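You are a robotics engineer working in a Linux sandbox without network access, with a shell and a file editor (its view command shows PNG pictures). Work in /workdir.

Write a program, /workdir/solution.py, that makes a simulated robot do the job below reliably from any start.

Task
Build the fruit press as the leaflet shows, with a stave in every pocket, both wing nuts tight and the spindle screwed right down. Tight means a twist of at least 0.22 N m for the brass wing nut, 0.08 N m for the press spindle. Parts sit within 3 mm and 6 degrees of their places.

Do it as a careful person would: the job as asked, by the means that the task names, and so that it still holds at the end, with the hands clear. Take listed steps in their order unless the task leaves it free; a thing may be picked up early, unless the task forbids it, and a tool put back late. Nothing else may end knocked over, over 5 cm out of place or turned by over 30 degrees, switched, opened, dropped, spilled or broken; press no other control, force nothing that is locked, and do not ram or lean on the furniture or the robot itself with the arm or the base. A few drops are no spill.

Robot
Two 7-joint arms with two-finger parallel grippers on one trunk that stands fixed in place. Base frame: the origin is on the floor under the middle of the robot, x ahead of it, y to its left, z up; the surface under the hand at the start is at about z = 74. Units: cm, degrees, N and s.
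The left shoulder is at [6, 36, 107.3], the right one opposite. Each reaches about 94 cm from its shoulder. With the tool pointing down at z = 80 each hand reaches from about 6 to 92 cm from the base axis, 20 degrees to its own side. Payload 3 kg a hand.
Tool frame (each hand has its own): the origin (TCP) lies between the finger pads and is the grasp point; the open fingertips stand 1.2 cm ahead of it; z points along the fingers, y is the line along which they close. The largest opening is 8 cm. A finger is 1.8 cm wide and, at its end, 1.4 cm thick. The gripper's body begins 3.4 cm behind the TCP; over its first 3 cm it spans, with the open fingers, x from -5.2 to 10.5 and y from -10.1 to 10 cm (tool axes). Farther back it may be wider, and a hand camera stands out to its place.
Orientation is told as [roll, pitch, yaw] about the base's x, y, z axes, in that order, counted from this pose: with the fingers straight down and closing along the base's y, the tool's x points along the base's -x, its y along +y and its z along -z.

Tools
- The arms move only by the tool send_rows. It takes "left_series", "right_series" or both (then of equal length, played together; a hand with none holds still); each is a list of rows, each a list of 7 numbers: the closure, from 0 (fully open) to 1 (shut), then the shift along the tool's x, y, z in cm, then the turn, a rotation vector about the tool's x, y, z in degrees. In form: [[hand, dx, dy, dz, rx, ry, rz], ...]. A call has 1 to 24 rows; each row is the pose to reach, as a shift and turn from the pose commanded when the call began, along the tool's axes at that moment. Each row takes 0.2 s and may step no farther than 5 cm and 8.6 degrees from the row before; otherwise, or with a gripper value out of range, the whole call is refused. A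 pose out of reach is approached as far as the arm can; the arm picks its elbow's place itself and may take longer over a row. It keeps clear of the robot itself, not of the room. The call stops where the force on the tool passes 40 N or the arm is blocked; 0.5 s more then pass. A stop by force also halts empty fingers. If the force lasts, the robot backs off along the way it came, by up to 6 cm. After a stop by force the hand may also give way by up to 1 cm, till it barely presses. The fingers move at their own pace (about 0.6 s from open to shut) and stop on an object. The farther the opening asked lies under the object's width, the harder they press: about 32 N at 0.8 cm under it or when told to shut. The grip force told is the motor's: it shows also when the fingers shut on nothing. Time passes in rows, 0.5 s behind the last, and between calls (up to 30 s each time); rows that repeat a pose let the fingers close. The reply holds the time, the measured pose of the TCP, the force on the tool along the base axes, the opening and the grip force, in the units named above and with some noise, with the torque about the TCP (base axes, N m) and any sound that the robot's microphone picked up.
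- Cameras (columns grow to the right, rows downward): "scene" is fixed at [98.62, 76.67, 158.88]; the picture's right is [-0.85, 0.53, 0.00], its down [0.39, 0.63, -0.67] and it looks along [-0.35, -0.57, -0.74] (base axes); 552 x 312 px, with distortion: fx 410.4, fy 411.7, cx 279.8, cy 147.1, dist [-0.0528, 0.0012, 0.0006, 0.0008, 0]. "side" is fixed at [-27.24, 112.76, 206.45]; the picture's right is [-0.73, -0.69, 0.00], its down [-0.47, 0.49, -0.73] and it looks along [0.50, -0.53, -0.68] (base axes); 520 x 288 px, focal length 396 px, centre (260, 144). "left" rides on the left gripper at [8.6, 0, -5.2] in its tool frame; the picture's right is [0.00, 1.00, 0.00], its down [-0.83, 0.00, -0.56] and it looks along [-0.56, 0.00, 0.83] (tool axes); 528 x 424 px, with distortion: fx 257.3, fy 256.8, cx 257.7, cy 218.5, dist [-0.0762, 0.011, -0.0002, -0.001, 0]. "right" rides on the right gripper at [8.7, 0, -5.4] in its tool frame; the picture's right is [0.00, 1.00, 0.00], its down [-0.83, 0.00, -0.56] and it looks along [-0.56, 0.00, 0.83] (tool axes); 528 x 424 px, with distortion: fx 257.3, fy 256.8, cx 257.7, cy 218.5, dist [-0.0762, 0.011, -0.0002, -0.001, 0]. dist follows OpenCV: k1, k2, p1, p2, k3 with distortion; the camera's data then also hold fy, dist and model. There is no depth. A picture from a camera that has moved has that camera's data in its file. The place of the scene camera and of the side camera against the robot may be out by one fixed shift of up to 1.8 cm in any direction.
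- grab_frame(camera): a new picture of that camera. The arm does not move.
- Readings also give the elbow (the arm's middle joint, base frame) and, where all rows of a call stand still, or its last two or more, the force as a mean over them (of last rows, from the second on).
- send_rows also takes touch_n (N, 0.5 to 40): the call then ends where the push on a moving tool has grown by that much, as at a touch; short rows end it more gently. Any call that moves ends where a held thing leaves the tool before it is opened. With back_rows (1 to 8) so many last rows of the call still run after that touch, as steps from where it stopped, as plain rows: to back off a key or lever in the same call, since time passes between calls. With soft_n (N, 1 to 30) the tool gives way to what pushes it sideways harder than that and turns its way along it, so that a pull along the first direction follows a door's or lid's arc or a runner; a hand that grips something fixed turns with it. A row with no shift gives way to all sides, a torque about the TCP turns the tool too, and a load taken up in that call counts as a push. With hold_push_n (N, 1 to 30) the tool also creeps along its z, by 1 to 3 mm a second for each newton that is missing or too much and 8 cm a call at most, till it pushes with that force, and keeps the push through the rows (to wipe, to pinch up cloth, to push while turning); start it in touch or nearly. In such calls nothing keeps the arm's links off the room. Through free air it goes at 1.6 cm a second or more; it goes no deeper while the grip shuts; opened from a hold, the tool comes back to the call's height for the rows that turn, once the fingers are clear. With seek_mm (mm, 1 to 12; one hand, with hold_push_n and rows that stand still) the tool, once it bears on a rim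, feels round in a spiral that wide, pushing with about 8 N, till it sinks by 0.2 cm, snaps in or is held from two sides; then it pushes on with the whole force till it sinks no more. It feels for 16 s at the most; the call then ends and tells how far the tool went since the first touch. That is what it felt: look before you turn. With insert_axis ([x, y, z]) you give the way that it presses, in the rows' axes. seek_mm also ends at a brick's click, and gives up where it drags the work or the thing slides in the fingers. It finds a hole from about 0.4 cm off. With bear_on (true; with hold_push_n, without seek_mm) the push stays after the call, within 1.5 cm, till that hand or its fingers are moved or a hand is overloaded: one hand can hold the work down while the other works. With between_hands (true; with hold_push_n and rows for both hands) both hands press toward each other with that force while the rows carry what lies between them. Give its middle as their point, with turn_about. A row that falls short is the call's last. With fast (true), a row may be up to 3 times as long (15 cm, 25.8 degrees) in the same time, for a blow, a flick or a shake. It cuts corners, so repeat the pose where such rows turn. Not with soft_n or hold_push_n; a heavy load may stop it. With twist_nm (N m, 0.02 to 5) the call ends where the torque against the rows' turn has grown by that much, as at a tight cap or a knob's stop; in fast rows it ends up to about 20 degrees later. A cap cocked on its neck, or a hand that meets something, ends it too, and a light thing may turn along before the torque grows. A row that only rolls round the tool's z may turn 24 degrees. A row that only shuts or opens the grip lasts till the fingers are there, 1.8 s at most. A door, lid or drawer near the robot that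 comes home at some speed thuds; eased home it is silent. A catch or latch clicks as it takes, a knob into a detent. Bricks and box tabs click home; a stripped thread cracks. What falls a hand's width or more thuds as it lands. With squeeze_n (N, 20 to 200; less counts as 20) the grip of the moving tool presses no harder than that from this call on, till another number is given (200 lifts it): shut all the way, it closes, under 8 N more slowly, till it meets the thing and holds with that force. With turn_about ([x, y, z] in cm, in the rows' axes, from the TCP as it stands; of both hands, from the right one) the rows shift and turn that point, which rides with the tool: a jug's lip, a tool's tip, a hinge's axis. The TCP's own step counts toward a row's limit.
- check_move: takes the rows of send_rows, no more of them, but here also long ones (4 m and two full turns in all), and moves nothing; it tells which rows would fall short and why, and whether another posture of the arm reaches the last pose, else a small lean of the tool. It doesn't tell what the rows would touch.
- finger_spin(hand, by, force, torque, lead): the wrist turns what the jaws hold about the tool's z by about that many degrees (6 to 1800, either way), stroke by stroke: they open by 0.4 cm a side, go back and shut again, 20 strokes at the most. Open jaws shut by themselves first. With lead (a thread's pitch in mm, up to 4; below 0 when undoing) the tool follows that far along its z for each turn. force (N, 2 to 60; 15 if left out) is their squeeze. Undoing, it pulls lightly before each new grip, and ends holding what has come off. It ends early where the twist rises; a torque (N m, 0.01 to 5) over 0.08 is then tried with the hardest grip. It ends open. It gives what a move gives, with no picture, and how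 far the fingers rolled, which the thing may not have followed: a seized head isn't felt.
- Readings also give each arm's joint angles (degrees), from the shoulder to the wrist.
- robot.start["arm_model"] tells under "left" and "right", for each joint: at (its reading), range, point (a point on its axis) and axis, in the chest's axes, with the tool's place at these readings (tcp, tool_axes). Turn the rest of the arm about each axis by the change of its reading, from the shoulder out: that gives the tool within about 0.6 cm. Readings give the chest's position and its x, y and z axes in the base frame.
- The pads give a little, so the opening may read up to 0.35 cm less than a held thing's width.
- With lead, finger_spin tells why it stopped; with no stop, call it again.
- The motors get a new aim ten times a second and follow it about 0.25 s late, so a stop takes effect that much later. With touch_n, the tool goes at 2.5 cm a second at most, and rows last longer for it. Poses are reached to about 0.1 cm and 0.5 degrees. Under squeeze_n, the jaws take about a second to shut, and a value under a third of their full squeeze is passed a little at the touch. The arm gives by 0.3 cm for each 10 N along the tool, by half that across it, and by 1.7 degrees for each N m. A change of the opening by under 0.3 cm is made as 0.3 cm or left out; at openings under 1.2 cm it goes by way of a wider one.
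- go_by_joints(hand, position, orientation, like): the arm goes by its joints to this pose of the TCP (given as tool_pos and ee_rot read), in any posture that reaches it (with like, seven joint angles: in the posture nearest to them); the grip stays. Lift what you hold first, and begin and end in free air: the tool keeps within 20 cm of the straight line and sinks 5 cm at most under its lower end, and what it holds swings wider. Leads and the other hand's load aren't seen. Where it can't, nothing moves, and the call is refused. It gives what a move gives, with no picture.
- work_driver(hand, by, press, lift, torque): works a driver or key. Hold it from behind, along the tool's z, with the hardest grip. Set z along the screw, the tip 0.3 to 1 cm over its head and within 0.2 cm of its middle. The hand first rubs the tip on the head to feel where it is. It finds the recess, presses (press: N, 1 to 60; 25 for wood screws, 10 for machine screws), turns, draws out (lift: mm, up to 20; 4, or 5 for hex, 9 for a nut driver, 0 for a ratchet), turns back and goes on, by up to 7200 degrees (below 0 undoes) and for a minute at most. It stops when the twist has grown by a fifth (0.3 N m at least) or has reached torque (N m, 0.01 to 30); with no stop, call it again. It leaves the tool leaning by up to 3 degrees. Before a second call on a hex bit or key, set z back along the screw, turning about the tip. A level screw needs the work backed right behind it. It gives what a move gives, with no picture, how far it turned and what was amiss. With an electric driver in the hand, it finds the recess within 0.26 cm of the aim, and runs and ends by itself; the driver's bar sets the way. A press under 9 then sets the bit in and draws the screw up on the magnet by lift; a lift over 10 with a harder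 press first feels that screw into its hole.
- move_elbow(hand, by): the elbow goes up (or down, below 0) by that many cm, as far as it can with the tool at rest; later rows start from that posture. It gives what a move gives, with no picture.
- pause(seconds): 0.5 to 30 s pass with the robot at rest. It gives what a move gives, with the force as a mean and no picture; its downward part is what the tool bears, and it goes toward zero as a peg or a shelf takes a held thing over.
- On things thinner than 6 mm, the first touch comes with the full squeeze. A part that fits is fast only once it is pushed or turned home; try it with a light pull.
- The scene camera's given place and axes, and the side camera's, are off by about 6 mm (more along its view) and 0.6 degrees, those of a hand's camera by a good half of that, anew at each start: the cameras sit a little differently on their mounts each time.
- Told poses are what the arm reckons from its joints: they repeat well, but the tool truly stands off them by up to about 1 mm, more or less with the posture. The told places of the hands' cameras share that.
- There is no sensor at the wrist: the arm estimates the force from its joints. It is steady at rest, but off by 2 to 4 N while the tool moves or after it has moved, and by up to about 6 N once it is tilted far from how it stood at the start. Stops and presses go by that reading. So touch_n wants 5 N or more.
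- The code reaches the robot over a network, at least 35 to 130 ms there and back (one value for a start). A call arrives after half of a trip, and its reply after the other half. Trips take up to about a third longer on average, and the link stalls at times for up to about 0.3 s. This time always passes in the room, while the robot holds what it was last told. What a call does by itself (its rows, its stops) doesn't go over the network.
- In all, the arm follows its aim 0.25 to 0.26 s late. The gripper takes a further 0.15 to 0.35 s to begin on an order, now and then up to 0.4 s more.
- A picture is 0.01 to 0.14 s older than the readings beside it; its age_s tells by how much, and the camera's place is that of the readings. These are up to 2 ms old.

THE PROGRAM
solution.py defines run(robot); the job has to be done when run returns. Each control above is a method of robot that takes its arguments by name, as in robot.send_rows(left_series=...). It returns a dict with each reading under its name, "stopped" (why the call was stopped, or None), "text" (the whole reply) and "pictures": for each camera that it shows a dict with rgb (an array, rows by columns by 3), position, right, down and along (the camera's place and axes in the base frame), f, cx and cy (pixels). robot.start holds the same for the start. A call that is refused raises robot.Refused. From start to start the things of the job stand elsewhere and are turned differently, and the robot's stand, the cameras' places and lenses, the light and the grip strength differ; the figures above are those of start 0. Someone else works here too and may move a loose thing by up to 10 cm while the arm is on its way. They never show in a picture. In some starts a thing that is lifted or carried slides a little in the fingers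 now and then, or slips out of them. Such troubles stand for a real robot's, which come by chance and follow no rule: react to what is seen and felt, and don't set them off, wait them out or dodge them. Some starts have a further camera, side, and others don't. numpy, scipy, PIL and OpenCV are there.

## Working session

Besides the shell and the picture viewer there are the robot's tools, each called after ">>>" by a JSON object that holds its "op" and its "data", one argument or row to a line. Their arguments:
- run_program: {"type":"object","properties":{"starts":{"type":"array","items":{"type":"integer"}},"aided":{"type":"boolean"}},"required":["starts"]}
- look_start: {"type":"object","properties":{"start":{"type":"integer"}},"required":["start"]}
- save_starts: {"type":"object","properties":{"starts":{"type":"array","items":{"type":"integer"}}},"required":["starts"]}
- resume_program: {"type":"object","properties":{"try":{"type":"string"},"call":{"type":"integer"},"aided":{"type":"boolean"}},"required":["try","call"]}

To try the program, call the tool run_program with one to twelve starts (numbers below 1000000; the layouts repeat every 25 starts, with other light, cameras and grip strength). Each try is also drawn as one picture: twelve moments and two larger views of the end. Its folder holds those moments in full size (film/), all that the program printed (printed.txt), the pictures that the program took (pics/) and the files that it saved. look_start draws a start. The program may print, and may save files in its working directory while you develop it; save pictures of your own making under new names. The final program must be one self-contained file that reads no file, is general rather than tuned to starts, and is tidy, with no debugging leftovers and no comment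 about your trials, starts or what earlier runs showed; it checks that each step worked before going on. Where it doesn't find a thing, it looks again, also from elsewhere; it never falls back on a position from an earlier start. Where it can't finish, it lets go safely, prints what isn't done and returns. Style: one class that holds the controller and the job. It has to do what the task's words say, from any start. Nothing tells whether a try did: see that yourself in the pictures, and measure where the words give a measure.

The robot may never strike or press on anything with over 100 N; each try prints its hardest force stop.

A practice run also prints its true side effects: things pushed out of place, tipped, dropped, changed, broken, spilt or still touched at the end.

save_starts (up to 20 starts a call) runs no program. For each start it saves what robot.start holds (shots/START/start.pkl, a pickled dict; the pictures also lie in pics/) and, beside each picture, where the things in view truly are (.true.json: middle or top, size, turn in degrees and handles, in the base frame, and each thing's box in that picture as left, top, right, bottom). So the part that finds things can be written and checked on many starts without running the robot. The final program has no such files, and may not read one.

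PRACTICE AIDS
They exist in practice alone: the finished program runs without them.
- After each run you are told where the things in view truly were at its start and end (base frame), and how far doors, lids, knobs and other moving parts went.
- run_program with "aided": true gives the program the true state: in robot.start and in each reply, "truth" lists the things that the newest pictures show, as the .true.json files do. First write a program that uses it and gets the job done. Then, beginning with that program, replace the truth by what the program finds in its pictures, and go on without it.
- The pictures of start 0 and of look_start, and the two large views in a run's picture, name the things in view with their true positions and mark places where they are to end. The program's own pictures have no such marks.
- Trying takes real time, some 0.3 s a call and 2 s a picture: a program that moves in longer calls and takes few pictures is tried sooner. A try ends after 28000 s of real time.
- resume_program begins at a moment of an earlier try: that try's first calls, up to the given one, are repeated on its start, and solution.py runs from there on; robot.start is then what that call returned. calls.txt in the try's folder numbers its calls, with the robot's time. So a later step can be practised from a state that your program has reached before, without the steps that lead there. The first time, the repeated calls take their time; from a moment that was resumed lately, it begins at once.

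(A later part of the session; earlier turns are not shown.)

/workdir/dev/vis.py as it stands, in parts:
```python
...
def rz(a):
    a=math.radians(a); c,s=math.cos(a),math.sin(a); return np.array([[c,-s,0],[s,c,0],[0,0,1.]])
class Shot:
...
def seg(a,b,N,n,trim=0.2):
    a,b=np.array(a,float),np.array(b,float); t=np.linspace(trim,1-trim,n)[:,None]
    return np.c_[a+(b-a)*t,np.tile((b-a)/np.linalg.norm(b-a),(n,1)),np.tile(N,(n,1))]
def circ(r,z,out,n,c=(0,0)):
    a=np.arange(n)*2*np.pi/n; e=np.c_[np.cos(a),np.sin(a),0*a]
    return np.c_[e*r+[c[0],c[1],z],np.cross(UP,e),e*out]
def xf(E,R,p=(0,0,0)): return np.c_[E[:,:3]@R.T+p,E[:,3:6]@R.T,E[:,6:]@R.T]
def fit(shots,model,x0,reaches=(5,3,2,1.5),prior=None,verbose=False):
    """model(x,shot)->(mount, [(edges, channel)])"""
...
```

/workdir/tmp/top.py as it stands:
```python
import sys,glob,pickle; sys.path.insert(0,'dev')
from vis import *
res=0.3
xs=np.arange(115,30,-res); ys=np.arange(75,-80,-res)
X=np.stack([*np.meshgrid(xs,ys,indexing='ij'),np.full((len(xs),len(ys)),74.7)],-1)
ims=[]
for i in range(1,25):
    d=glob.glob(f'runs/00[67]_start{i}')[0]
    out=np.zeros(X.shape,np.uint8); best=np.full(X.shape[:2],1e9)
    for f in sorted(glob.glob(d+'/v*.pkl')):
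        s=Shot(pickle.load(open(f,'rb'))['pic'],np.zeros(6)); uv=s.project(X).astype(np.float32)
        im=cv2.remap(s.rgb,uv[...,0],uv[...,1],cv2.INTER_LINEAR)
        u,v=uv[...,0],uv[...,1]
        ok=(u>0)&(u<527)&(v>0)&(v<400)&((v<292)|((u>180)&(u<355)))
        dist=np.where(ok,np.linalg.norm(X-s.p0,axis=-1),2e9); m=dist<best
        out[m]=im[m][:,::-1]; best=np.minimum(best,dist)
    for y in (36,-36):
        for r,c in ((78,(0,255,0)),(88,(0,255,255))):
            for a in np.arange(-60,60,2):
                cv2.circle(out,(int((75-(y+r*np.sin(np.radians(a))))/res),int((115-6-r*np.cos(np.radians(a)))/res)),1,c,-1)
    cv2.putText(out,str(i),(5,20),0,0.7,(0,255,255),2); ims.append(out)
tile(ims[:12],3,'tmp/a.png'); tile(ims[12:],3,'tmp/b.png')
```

View /workdir/tmp/a.png

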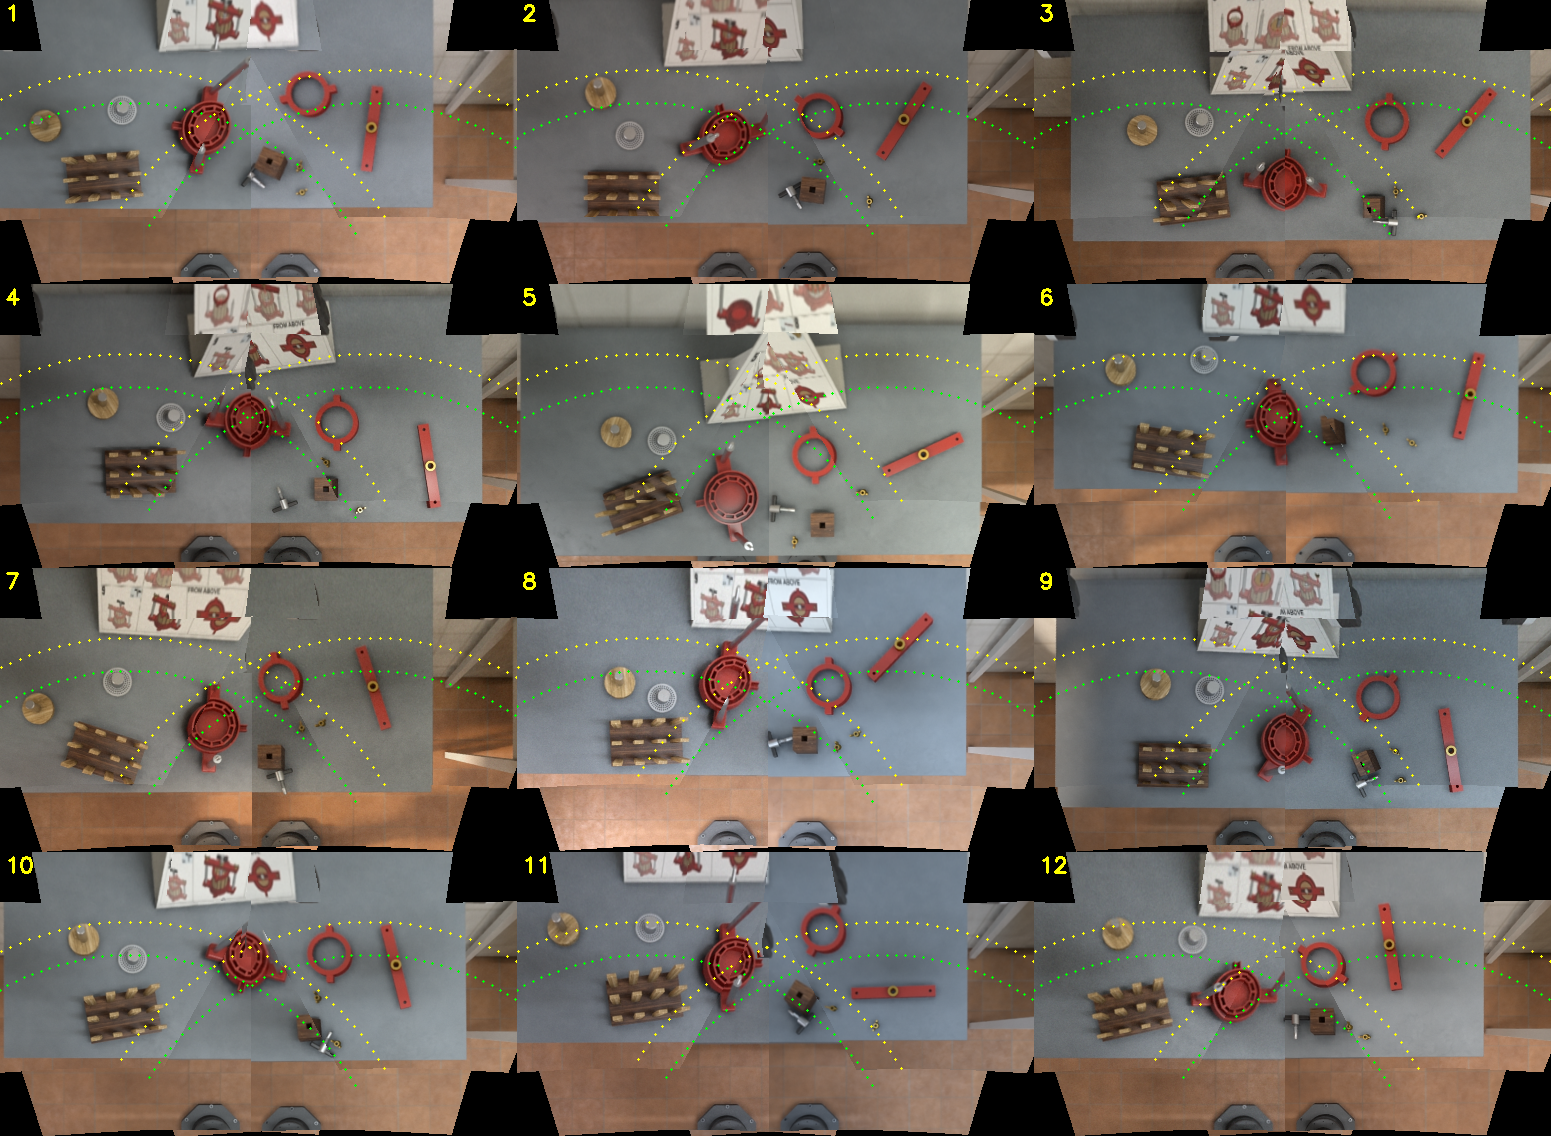

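View /workdir/tmp/b.png

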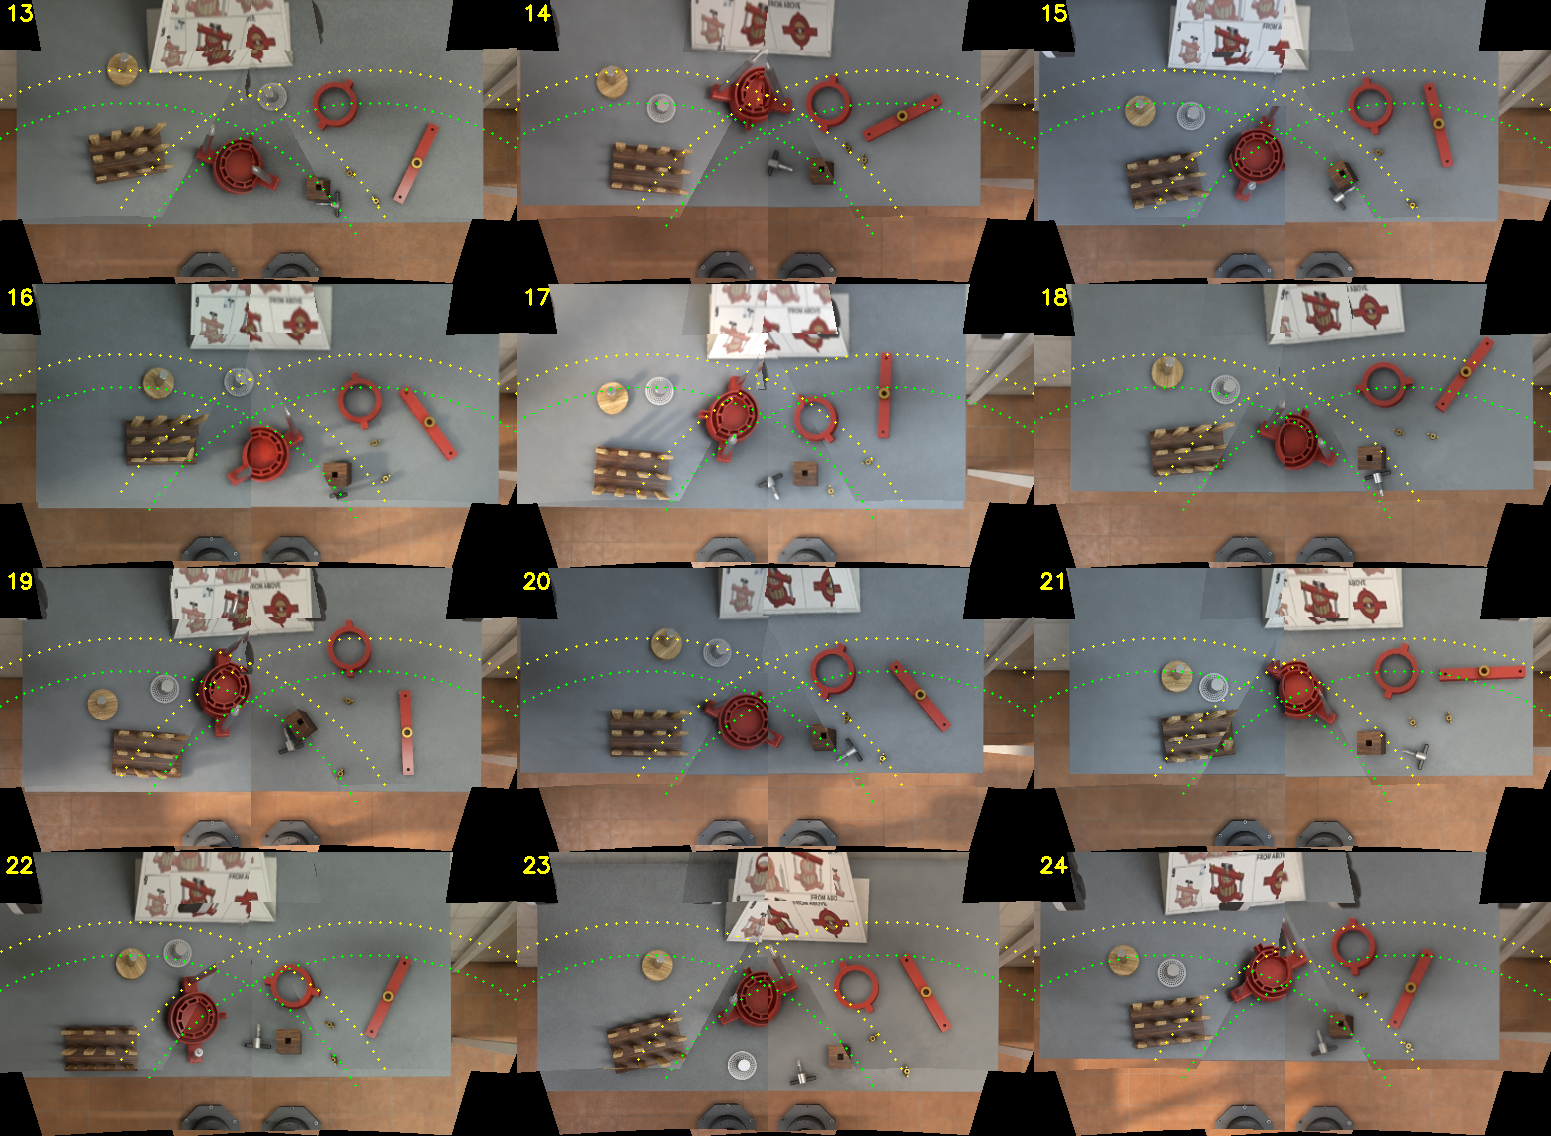

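```bash
cd /workdir
cat > dev/lib1.py <<'E'
R0 = np.diag([-1.0, 1.0, -1.0])
def rpy(r, p, y): return Rot.from_euler('xyz', [r, p, y], degrees=True).as_matrix() @ R0
def ori(yaw, pitch=0): return rpy(0, pitch, yaw)
CAMP = np.array([8.6, 0, -5.2])
SH={'left':np.array([6,36,107.3]),'right':np.array([6,-36,107.3])}
np.set_printoptions(precision=3,suppress=True,linewidth=170)
class B:
    def __init__(s, robot):
        s.r = robot; s.last = robot.start; s.grip = {'left': 0., 'right': 0.}; s.n = 0
        s.mount={'left':np.zeros(6),'right':np.zeros(6),'scene':np.zeros(6),'side':np.zeros(6)}
    def pose(s, h): return np.array(s.last[h + '_tool_pos'], float), rpy(*s.last[h + '_ee_rot'])
    def call(s, name, **k):
        o = getattr(s.r, name)(**k)
        if 'left_tool_pos' in o: s.last = o
        return o
    def rows(s,h,rows,**k): return s.call('send_rows', **{h + '_series': [[float(x) for x in r] for r in rows]}, **k)
    def move(s, h, p, R, grip=None, step=4.0, ang=8.0, tail=0, **k):
        if grip is not None: s.grip[h] = grip
        p = np.array(p, float)
        for _ in range(5):
            p0, Rc = s.pose(h)
            d = Rc.T @ (p - p0); rv = Rot.from_matrix(Rc.T @ R).as_rotvec(degrees=True)
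            n = max(1, math.ceil(np.linalg.norm(d) / step), math.ceil(np.linalg.norm(rv) / ang)); m = min(n, 24-tail)
            rows = [[s.grip[h], *(d * i / n), *(rv * i / n)] for i in range(1, m + 1)]
            o = s.rows(h,rows+rows[-1:]*tail,**k)
            if 'out of reach' in o['text']: print('REACH',[x for x in o['text'].split('\n') if 'reach' in x]); return o
            if m == n or o['stopped']: return o
    def err(s,h,p,R):
        p0,Rc=s.pose(h); return np.r_[p0-p,Rot.from_matrix(Rc@R.T).as_rotvec(degrees=True)]
    def exact(s,h,p,R,n=3,verbose=False,**k):
        s.move(h,p,R,**k)
        for i in range(n):
            e=s.err(h,p,R)
            if verbose: print('   err',e)
            if abs(e[:3]).max()<0.025 and abs(e[3:]).max()<0.15: break
            s.move(h,p,R)
        return s.err(h,p,R)
    def shift(s,h,d,**k):
        p,R=s.pose(h); return s.move(h,p+d,R,**k)
    def snap(s, cam, tag=''):
        o = s.call('grab_frame', camera=cam); pic = o['pictures'][cam]; s.n += 1
        pickle.dump({'pic': pic, 'read': {k: v for k, v in s.last.items() if k != 'pictures'}, 'truth': o.get('truth')}, open(f'v{s.n:03d}_{cam}_{tag}.pkl', 'wb'))
        s.truth=o.get('truth')
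        return Shot(pic,s.mount[cam])
    def view(s, h, target, dist, elev, az, tag=''):
        R = ori(az,elev-56); along = R @ np.array([-0.56, 0, 0.83])
        s.move(h, np.array(target) - along * dist - R @ CAMP, R,tail=1)
        return s.snap(h, tag)
    def st(s, h, tag=''):
        l = s.last
        extra=[x for x in l['text'].split('\n') if not x.startswith(('left_','right_','clock','chest','left joints','right joints'))]
        print(tag, 't', l['clock'], 'p', l[h+'_tool_pos'], 'r', l[h+'_ee_rot'], 'F', l.get(h+'_mean force',l[h+'_contact_force']), 'M', l[h+'_torque'], 'gap', l[h+'_finger_gap'], 'ff', l[h+'_finger_force'], l['stopped'] or '', extra or '')
    def hold(s, h, grip=None, n=1, **k):
        if grip is not None: s.grip[h] = grip
        return s.rows(h,[[s.grip[h], 0, 0, 0, 0, 0, 0]] * n, **k)
def panE(z=78.45):
    ai,ao,w,pi,po=4.78,5.72,1.12,4.44,6.11
    one=np.vstack([seg((ai,-w,z),(ai,w,z),(1,0,0),4),seg((ao,-w,z),(ao,w,z),(-1,0,0),4),seg((ai,w,z),(ao,w,z),(0,-1,0),2,.35),seg((ai,-w,z),(ao,-w,z),(0,1,0),2,.35),
      seg((pi,-w,z),(pi,w,z),(-1,0,0),3),seg((po,-w,z),(po,w,z),(1,0,0),3)])
    return np.vstack([xf(one,rz(15+30*k)) for k in range(12)]+[circ(7.18,z-.41,-1,36)])
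PAN=panE()
def panfit(shots,x0,mount,free=False,reaches=(4,3,2,1.5)):
    def model(x,s): return (x[3:9] if free else mount),[(xf(PAN,rz(x[2]),(x[0],x[1],0)),'R')]
    return fit(shots,model,np.r_[x0,mount] if free else x0,reaches,verbose=True)[0]
def rectE(w,t,z,n=5): return np.vstack([seg((-w,-t,z),(w,-t,z),(0,-1,0),n),seg((-w,t,z),(w,t,z),(0,1,0),n),seg((w,-t,z),(w,t,z),(1,0,0),2,.35),seg((-w,-t,z),(-w,t,z),(-1,0,0),2,.35)])
E
cat > dev/e1.py <<'E'
def run(robot):
    b = B(robot); h='left'
    for th,z in ((0,76),(0,85),(0,92),(0,100),(30,76),(45,76),(45,78.5),(55,78.5)):
        lo,hi=70,92
        for _ in range(7):
            r=(lo+hi)/2; p0,Rc=b.pose(h); R=ori(0,-th); p=np.array([6+r,36,z])
            o=robot.check_move(left_series=[[0,*map(float,Rc.T@(p-p0)),*map(float,Rot.from_matrix(Rc.T@R).as_rotvec(degrees=True))]])
            if 'short by' in o['text']: hi=r
            else: lo=r
        print('reach',th,z,round(lo,2),o['text'][:200] if th==0 and z<90 else '',list(o.keys()) if z==100 else '')
    b.move('right', (50,-35,104), ori(0))
    b.mount[h][:]=[-0.206,-0.361,-0.928,-0.149,0.123,0.359]
    pan=np.array([67.765,13.373,6.41])
    # drain plate, tilted grasp
    b.move(h,(70,36,98),ori(-90)); b.move(h,(75,36,92),ori(-175,30))
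    b.exact(h,(89.2,35.8,84),ori(-180,25),verbose=True); b.snap(h,'drain')
    b.move(h,(89.2,35.8,76.0),ori(-180,25),step=2,touch_n=10); b.st(h,'at drain')
    b.hold(h,1); b.st(h,'closed'); b.snap(h,'drainheld')
    b.shift(h,(0,0,1.5),step=1); b.st(h,'lifted'); b.move(h,(78,33,77.5),ori(-180,25)); b.move(h,(78,33,75.5),ori(-180,25),step=0.5,touch_n=6); b.st(h,'down')
    b.hold(h,0); b.shift(h,(0,0,10)); b.move(h,(76,33,90),ori(-90)); b.exact(h,(78,33,84),ori(-45),verbose=True); b.snap(h,'drain')
    b.exact(h,(78,33,76.0),ori(-45),verbose=True); b.hold(h,1); b.st(h,'closed'); b.snap(h,'drainheld')
    b.shift(h,(0,0,19)); b.hold(h,n=3); b.st(h,'up'); b.snap(h,'drainheld')
    b.move(h,(*pan[:2],95),ori(-40)); b.exact(h,(*pan[:2],81.5),ori(-40),verbose=True); s=b.snap(h,'drainover'); print(panfit([s],pan,b.mount[h]))
    b.move(h,(*pan[:2],77),ori(-40),step=0.5,touch_n=6); b.st(h,'drain in'); b.snap(h,'drainin')
    b.hold(h,0.35); b.shift(h,(0,0,16)); b.snap(h,'drainleft')
    # stave
    rack=np.array([54.848,41.165]); ry=3.72
    def stave(i,j): return rack+(rz(ry)@[(j-1)*5.0,(i-1.5)*5.4,0])[:2]
    q=stave(0,2); R=ori(ry-90)
    b.move(h,(*q,96),R,grip=0.65); b.exact(h,(*q,86.5),R,verbose=True); b.snap(h,'overstave')
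    b.exact(h,(*q,83.0),R,verbose=True); b.hold(h,1); b.st(h,'closed'); b.snap(h,'stave')
    b.shift(h,(0,0,4),step=1); b.st(h,'lift'); b.shift(h,(0,0,13)); b.snap(h,'staveheld')
    a=pan[2]+75; c=pan[:2]+5.25*np.array([math.cos(math.radians(a)),math.sin(math.radians(a))]); R=ori(a-90)
    b.move(h,(*c,100),R); b.exact(h,(*c,87.4),R,verbose=True); s=b.snap(h,'over'); print(panfit([s],pan,b.mount[h]))
    for dx,dy in ((0,0),(0,.05),(0,-.05),(0,.1),(0,-.1),(.05,0),(-.05,0),(.1,0),(-.1,0),(0,.15),(0,-.15),(.15,0),(-.15,0),(0,.25),(0,-.25),(0,0)):
        p=np.r_[c,87.4]+R@[dx,dy,0]
        e=b.exact(h,p,R); b.hold(h,n=2); b.st(h,'   ')
        b.move(h,p-[0,0,1.5],R,step=0.25,touch_n=6); b.st(h,f'{dx,dy}')
        b.move(h,p,R)
    b.exact(h,(*c,87.4),R); b.snap(h,'over')
    b.move(h,(*c,83),R,step=0.4,touch_n=8); b.st(h,'bottom'); b.snap(h,'in')
    b.hold(h,0.7); b.shift(h,(0,0,8)); b.snap(h,'left'); print([t for t in b.truth if t['foot_top_z'][0]>74.6])
E
cat dev/vis.py dev/lib1.py dev/e1.py > solution.py
```

```text
(no output)
```

>>> {"op": "run_program", "data": {
  "starts": [0],
  "aided": true
}}

```text
start 0: the program ran to its end; ended at 176 s after 238 calls; force stops 0; side effects: none; picture: runs/008_start0/film.png
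truly, at the start (base frame, cm): press pan middle [67.7, 14.7, 81.7], turned -173.0 degrees; drain plate middle [89.2, 35.8, 75.3], turned 173.0 degrees; beech stave middle [49.4, 49.0, 79.0], turned -86.0 degrees; beech stave middle [49.7, 43.6, 79.0], turned -86.0 degrees; beech stave middle [50.1, 38.2, 79.0], turned -86.0 degrees; beech stave middle [50.5, 32.8, 79.0], turned -86.0 degrees; beech stave middle [54.4, 49.3, 79.0], turned -86.0 degrees; beech stave middle [54.7, 43.9, 79.0], turned -86.0 degrees; beech stave middle [55.1, 38.6, 79.0], turned -86.0 degrees; beech stave middle [55.5, 33.2, 79.0], turned -86.0 degrees; beech stave middle [59.3, 49.7, 79.0], turned -86.0 degrees; beech stave middle [59.7, 44.3, 79.0], turned -86.0 degrees; beech stave middle [60.1, 38.9, 79.0], turned -86.0 degrees; beech stave middle [60.5, 33.5, 79.0], turned -86.0 degrees; red hoop middle [72.5, -11.6, 74.8], turned -95.0 degrees; pressure plate middle [71.2, 47.6, 76.7], turned -87.0 degrees
truly, at the end (base frame, cm): press pan middle [67.7, 14.7, 81.7], turned -173.0 degrees; drain plate middle [67.8, 13.5, 78.3], turned 178.0 degrees; beech stave middle [49.4, 49.0, 79.0], turned -86.0 degrees; beech stave middle [49.7, 43.6, 79.0], turned -86.0 degrees; beech stave middle [50.1, 38.2, 79.0], turned -86.0 degrees; beech stave middle [50.5, 32.8, 79.0], turned -86.0 degrees; beech stave middle [54.4, 49.3, 79.0], turned -86.0 degrees; beech stave middle [54.7, 43.9, 79.0], turned -86.0 degrees; beech stave middle [55.1, 38.6, 79.0], turned -86.0 degrees; beech stave middle [55.5, 33.2, 79.0], turned -86.0 degrees; beech stave middle [59.3, 49.7, 79.0], turned -86.0 degrees; beech stave middle [59.7, 44.3, 79.0], turned -86.0 degrees; beech stave middle [60.1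, 38.9, 79.0], turned -86.0 degrees; beech stave middle [68.6, 18.6, 81.5], turned -9.0 degrees; red hoop middle [72.5, -11.6, 74.8], turned -95.0 degrees; pressure plate middle [71.2, 47.6, 76.7], turned -87.0 degrees
 151.9 p [68.68, 18.55, 87.16] r [-0.2, -0.3, -8.4] F [1.0, -0.8, 0.6] M [-0.01, 0.2, 0.06] gap 0.82 ff 31.9 stopped in row 4 (left hand): the force on the tool changed by as much as was asked; the commanded pose now lies on the row's line, as far along as the tool got ["stopped in row 4 (left hand): the force on the tool changed by as much as was asked; the commanded pose now lies on the row's line, as far along as the tool got"]
    t 156.6 p [68.59, 18.79, 87.36] r [-0.2, 0.3, -8.5] F [1.13, -0.2, 0.78] M [0.08, 0.03, -0.08] gap 0.82 ff 32.3  
(0, 0.25) t 157.8 p [68.55, 18.83, 87.18] r [0.1, 0.2, -8.8] F [-0.3, -0.5, 0.4] M [0.13, -0.06, 0.09] gap 0.82 ff 32.6 stopped in row 3 (left hand): the force on the tool changed by as much as was asked; the commanded pose now lies on the row's line, as far along as the tool got ["stopped in row 3 (left hand): the force on the tool changed by as much as was asked; the commanded pose now lies on the row's line, as far along as the tool got"]
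    t 162.4 p [68.46, 18.31, 87.33] r [0.1, 0.2, -8.3] F [0.82, 0.1, 0.61] M [-0.05, 0.1, -0.09] gap 0.82 ff 32.1  
(0, -0.25) t 163.7 p [68.49, 18.3, 87.16] r [0.1, 0.2, -8.4] F [0.6, 0.1, 0.8] M [-0.14, 0.09, 0.05] gap 0.82 ff 32.2 stopped in row 4 (left hand): the force on the tool changed by as much as was asked; the commanded pose now lies on the row's line, as far along as the tool got ["stopped in row 4 (left hand): the force on the tool changed by as much as was asked; the commanded pose now lies on the row's line, as far along as the tool got"]
    t 166.1 p [68.55, 18.53, 87.4] r [0.1, 0.1, -8.7] F [0.96, -0.32, -0.32] M [0.12, 0.25, -0.1] gap 0.82 ff 32.1  
(0, 0) t 168.1 p [68.45, 18.61, 85.91] r [0.1, 0.1, -8.7] F [-0.3, -0.4, 0.3] M [-0.09, 0.23, 0.1] gap 0.82 ff 32.5  
bottom t 174.1 p [68.49, 18.57, 85.56] r [0.1, 0.0, -8.7] F [0.5, 0.0, 1.6] M [-0.13, 0.4, 0.05] gap 0.82 ff 31.8 stopped in row 8 (left hand): the force on the tool changed by as much as was asked; the commanded pose now lies on the row's line, as far along as the tool got ["stopped in row 8 (left hand): the force on the tool changed by as much as was asked; the commanded pose now lies on the row's line, as far along as the tool got"]
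[{'name': 'drain plate', 'centre': [67.8, 13.5, 78.3], 'size': [8.7, 8.7, 2.6], 'yaw': 178.0, 'tilt': 0, 'foot_top_z': [77.0, 79.6]}, {'name': 'beech stave', 'centre': [68.6, 18.6, 81.5], 'size': [2.2, 0.9, 9.0], 'yaw': -9.0, 'tilt': 0, 'foot_top_z': [77.0, 86.0]}]
```

```bash
cd /workdir; sed -i "s/l\['stopped'\] or '', extra or '')/(l['stopped'] or '')[:110], [x for x in extra if x!=l['stopped']] or '')/" dev/lib1.py; sed -E 's/stopped in row ([0-9]+).*/STOP \1/' runs/008_start0/printed.txt | cut -c1-230 | grep -v "^    t"; grep "^    t" runs/008_start0/printed.txt | cut -c1-70
```

```text
reach 0 76 80.14 every row is in reach 
reach 0 85 81.0 left hand would fall short: row 1 (row 1: the arm is stretched; short by 0.5 cm and 0.0 degrees; no clear posture reaches the last pose from here; it does with the tool turned by [21.0, -21.0, 0.0] de 
reach 0 92 80.83  
reach 0 100 79.8  ['stopped', 'text', 'every row is in reach', 'truth', 'pictures']
reach 30 76 87.88  
reach 45 76 89.25  
reach 45 78.5 90.11  
reach 55 78.5 89.94  
   err [-0.01   0.06   0.02   0.09   0.3    0.142]
   err [ 0.09   0.01  -0.04  -0.181 -0.3    0.115]
   err [-0.02 -0.04 -0.04  0.    0.   -0.3 ]
at drain t 18.2 p [89.19, 35.79, 76.01] r [0.0, 24.9, -179.7] F [-0.7, 1.2, 1.6] M [-0.13, -0.02, 0.08] gap 8.0 ff 0.0  
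closed t 19.5 p [89.19, 35.79, 76.0] r [-0.1, 25.0, -179.8] F [-0.57, 1.28, 1.71] M [-0.11, -0.01, 0.06] gap 3.56 ff 31.9  
lifted t 20.5 p [89.2, 35.89, 77.48] r [0.0, 24.9, -179.8] F [0.2, 0.2, -0.4] M [0.02, 0.14, -0.15] gap 3.56 ff 32.5  
down t 23.5 p [77.98, 32.96, 76.0] r [0.0, 25.0, -179.8] F [-0.5, 2.0, 1.7] M [-0.2, 0.16, -0.06] gap 3.56 ff 31.8 STOP 5
   err [-0.05   0.11  -0.03   0.071  0.353 -0.099]
   err [-0.02  -0.03  -0.04   0.212 -0.354  0.   ]
   err [ 0.03   0.02   0.02  -0.212 -0.071 -0.   ]
   err [ 0.07  -0.05   0.1    0.141 -0.142 -0.1  ]
   err [-0.01   0.05  -0.08   0.    -0.141  0.   ]
   err [-0.02   0.08   0.02   0.    -0.141  0.   ]
closed t 38.2 p [78.01, 32.93, 75.95] r [-0.5, 0.3, -45.0] F [-0.79, -0.4, 0.13] M [-0.07, 0.06, 0.0] gap 3.6 ff 32.4  
up t 40.9 p [77.87, 32.94, 94.95] r [-0.3, 0.0, -45.0] F [-0.02, -0.58, -0.57] M [-0.01, 0.16, 0.1] gap 3.6 ff 32.3  
   err [ 0.025  0.007 -0.01   0.218 -0.051  0.3  ]
   err [ 0.025  0.007  0.03   0.218 -0.051  0.3  ]
   err [-0.045 -0.083  0.    -0.306  0.258 -0.3  ]
n 178 med 0.212 inl 0.92
[67.763 13.337  6.48 ]
drain in t 48.4 p [67.81, 13.37, 78.98] r [0.1, -0.4, -39.7] F [-0.3, -0.9, -0.2] M [-0.06, -0.04, -0.03] gap 3.6 ff 31.3 STOP 7
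   err [ 0.017 -0.026  0.08  -0.014  0.2    0.48 ]
   err [-0.003 -0.016 -0.07  -0.013  0.2   -0.12 ]
   err [-0.063  0.054  0.05  -0.013  0.2   -0.12 ]
   err [ 0.037  0.004  0.03  -0.013  0.2   -0.12 ]
   err [-0.013  0.014 -0.06  -0.013  0.2   -0.12 ]
   err [-0.043 -0.096 -0.01   0.12  -0.292  0.38 ]
closed t 60.1 p [60.36, 33.46, 83.04] r [0.0, -0.3, -86.5] F [-0.24, -0.87, 0.32] M [0.17, 0.18, 0.12] gap 0.82 ff 32.3  
lift t 61.5 p [60.37, 33.4, 87.04] r [-0.3, -0.1, -86.4] F [-0.3, -0.1, -1.2] M [-0.15, 0.14, 0.05] gap 0.82 ff 32.0  
   err [ 0.101  0.086  0.07  -0.099  0.015  0.29 ]
   err [-0.019 -0.094  0.03   0.282 -0.144 -0.11 ]
   err [ 0.011  0.086 -0.05  -0.282  0.144 -0.01 ]
n 243 med 0.106 inl 0.94
[67.807 13.358  6.483]
(0, 0) t 74.9 p [68.48, 18.59, 85.86] r [0.2, -0.1, -8.6] F [1.1, -1.9, 0.6] M [0.07, 0.16, 0.28] gap 0.82 ff 32.0  
(0, 0.05) t 81.5 p [68.57, 18.59, 85.87] r [-0.3, 0.1, -8.6] F [-0.2, 0.4, 0.2] M [0.14, 0.18, 0.16] gap 0.82 ff 31.6  
(0, -0.05) t 88.4 p [68.48, 18.54, 85.82] r [-0.2, -0.3, -8.6] F [-1.1, 0.7, 2.6] M [0.01, -0.11, 0.15] gap 0.82 ff 32.2  
(0, 0.1) t 95.0 p [68.59, 18.66, 85.89] r [0.3, -0.1, -8.6] F [-1.1, -1.4, 1.8] M [0.01, -0.01, 0.13] gap 0.82 ff 31.1  
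(0, -0.1) t 101.1 p [68.55, 18.53, 86.91] r [0.3, -0.1, -8.5] F [0.0, -0.6, -0.7] M [-0.15, 0.07, 0.01] gap 0.82 ff 32.3 STOP 4
(0.05, 0) t 107.5 p [68.53, 18.6, 85.92] r [0.3, -0.1, -8.5] F [0.0, -1.0, 0.9] M [0.06, 0.23, 0.08] gap 0.82 ff 32.4  
(-0.05, 0) t 113.9 p [68.6, 18.6, 85.97] r [0.0, -0.1, -8.5] F [-3.5, -0.8, 2.0] M [0.23, 0.51, 0.12] gap 0.82 ff 32.2  
(0.1, 0) t 119.9 p [68.47, 18.57, 87.13] r [-0.1, 0.2, -8.5] F [0.6, -0.4, 0.4] M [0.08, 0.15, 0.02] gap 0.82 ff 32.3 STOP 4
(-0.1, 0) t 126.5 p [68.66, 18.53, 85.92] r [0.3, 0.0, -8.5] F [0.3, -0.3, 0.8] M [-0.02, 0.25, -0.03] gap 0.82 ff 31.9  
(0, 0.15) t 133.1 p [68.59, 18.7, 85.96] r [-0.2, -0.3, -8.8] F [1.4, -2.5, 2.4] M [-0.03, -0.18, 0.1] gap 0.82 ff 32.5  
(0, -0.15) t 139.2 p [68.59, 18.49, 87.16] r [-0.1, 0.0, -8.8] F [-0.1, -0.3, -0.6] M [0.0, 0.12, 0.03] gap 0.82 ff 32.4 STOP 4
(0.15, 0) t 146.0 p [68.48, 18.59, 85.79] r [0.0, 0.2, -8.9] F [0.6, -1.1, 2.4] M [0.09, -0.06, 0.07] gap 0.82 ff 32.1  
(-0.15, 0) t 151.9 p [68.68, 18.55, 87.16] r [-0.2, -0.3, -8.4] F [1.0, -0.8, 0.6] M [-0.01, 0.2, 0.06] gap 0.82 ff 31.9 STOP 4
(0, 0.25) t 157.8 p [68.55, 18.83, 87.18] r [0.1, 0.2, -8.8] F [-0.3, -0.5, 0.4] M [0.13, -0.06, 0.09] gap 0.82 ff 32.6 STOP 3
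(0, -0.25) t 163.7 p [68.49, 18.3, 87.16] r [0.1, 0.2, -8.4] F [0.6, 0.1, 0.8] M [-0.14, 0.09, 0.05] gap 0.82 ff 32.2 STOP 4
(0, 0) t 168.1 p [68.45, 18.61, 85.91] r [0.1, 0.1, -8.7] F [-0.3, -0.4, 0.3] M [-0.09, 0.23, 0.1] gap 0.82 ff 32.5  
bottom t 174.1 p [68.49, 18.57, 85.56] r [0.1, 0.0, -8.7] F [0.5, 0.0, 1.6] M [-0.13, 0.4, 0.05] gap 0.82 ff 31.8 STOP 8
[{'name': 'drain plate', 'centre': [67.8, 13.5, 78.3], 'size': [8.7, 8.7, 2.6], 'yaw': 178.0, 'tilt': 0, 'foot_top_z': [77.0, 79.6]}, {'name': 'beech stave', 'centre': [68.6, 18.6, 81.5], 'size': [2.2, 0.9, 9.0], 'yaw': -9.0, 'til
    t 73.0 p [68.6, 18.47, 87.48] r [0.2, -0.1, -8.1] F [0.13, -0.79, 
    t 79.6 p [68.62, 18.67, 87.48] r [-0.2, 0.1, -8.6] F [-0.37, -0.98
    t 86.5 p [68.61, 18.52, 87.42] r [0.2, -0.1, -8.6] F [-0.84, 0.7, 
    t 93.1 p [68.6, 18.62, 87.44] r [0.0, 0.1, -8.6] F [0.8, -0.77, -0
    t 99.7 p [68.56, 18.49, 87.38] r [0.3, -0.1, -8.5] F [0.27, -0.93,
    t 105.7 p [68.53, 18.62, 87.38] r [-0.2, 0.1, -8.5] F [-0.44, -0.5
    t 112.1 p [68.56, 18.52, 87.34] r [-0.2, 0.1, -8.5] F [-0.28, -1.4
    t 118.5 p [68.46, 18.56, 87.43] r [0.0, -0.2, -8.5] F [0.47, -0.7,
    t 124.6 p [68.71, 18.51, 87.41] r [-0.1, 0.2, -8.5] F [0.08, 0.23,
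    t 131.2 p [68.58, 18.68, 87.47] r [-0.2, -0.1, -8.4] F [-0.35, -0.
    t 137.8 p [68.51, 18.4, 87.42] r [-0.1, 0.0, -8.8] F [-0.62, -0.56
    t 144.0 p [68.35, 18.6, 87.51] r [-0.3, 0.1, -8.5] F [0.37, -0.93,
    t 150.6 p [68.67, 18.58, 87.4] r [-0.2, -0.3, -8.4] F [0.1, -0.54,
    t 156.6 p [68.59, 18.79, 87.36] r [-0.2, 0.3, -8.5] F [1.13, -0.2,
    t 162.4 p [68.46, 18.31, 87.33] r [0.1, 0.2, -8.3] F [0.82, 0.1, 0
    t 166.1 p [68.55, 18.53, 87.4] r [0.1, 0.1, -8.7] F [0.96, -0.32, 
```

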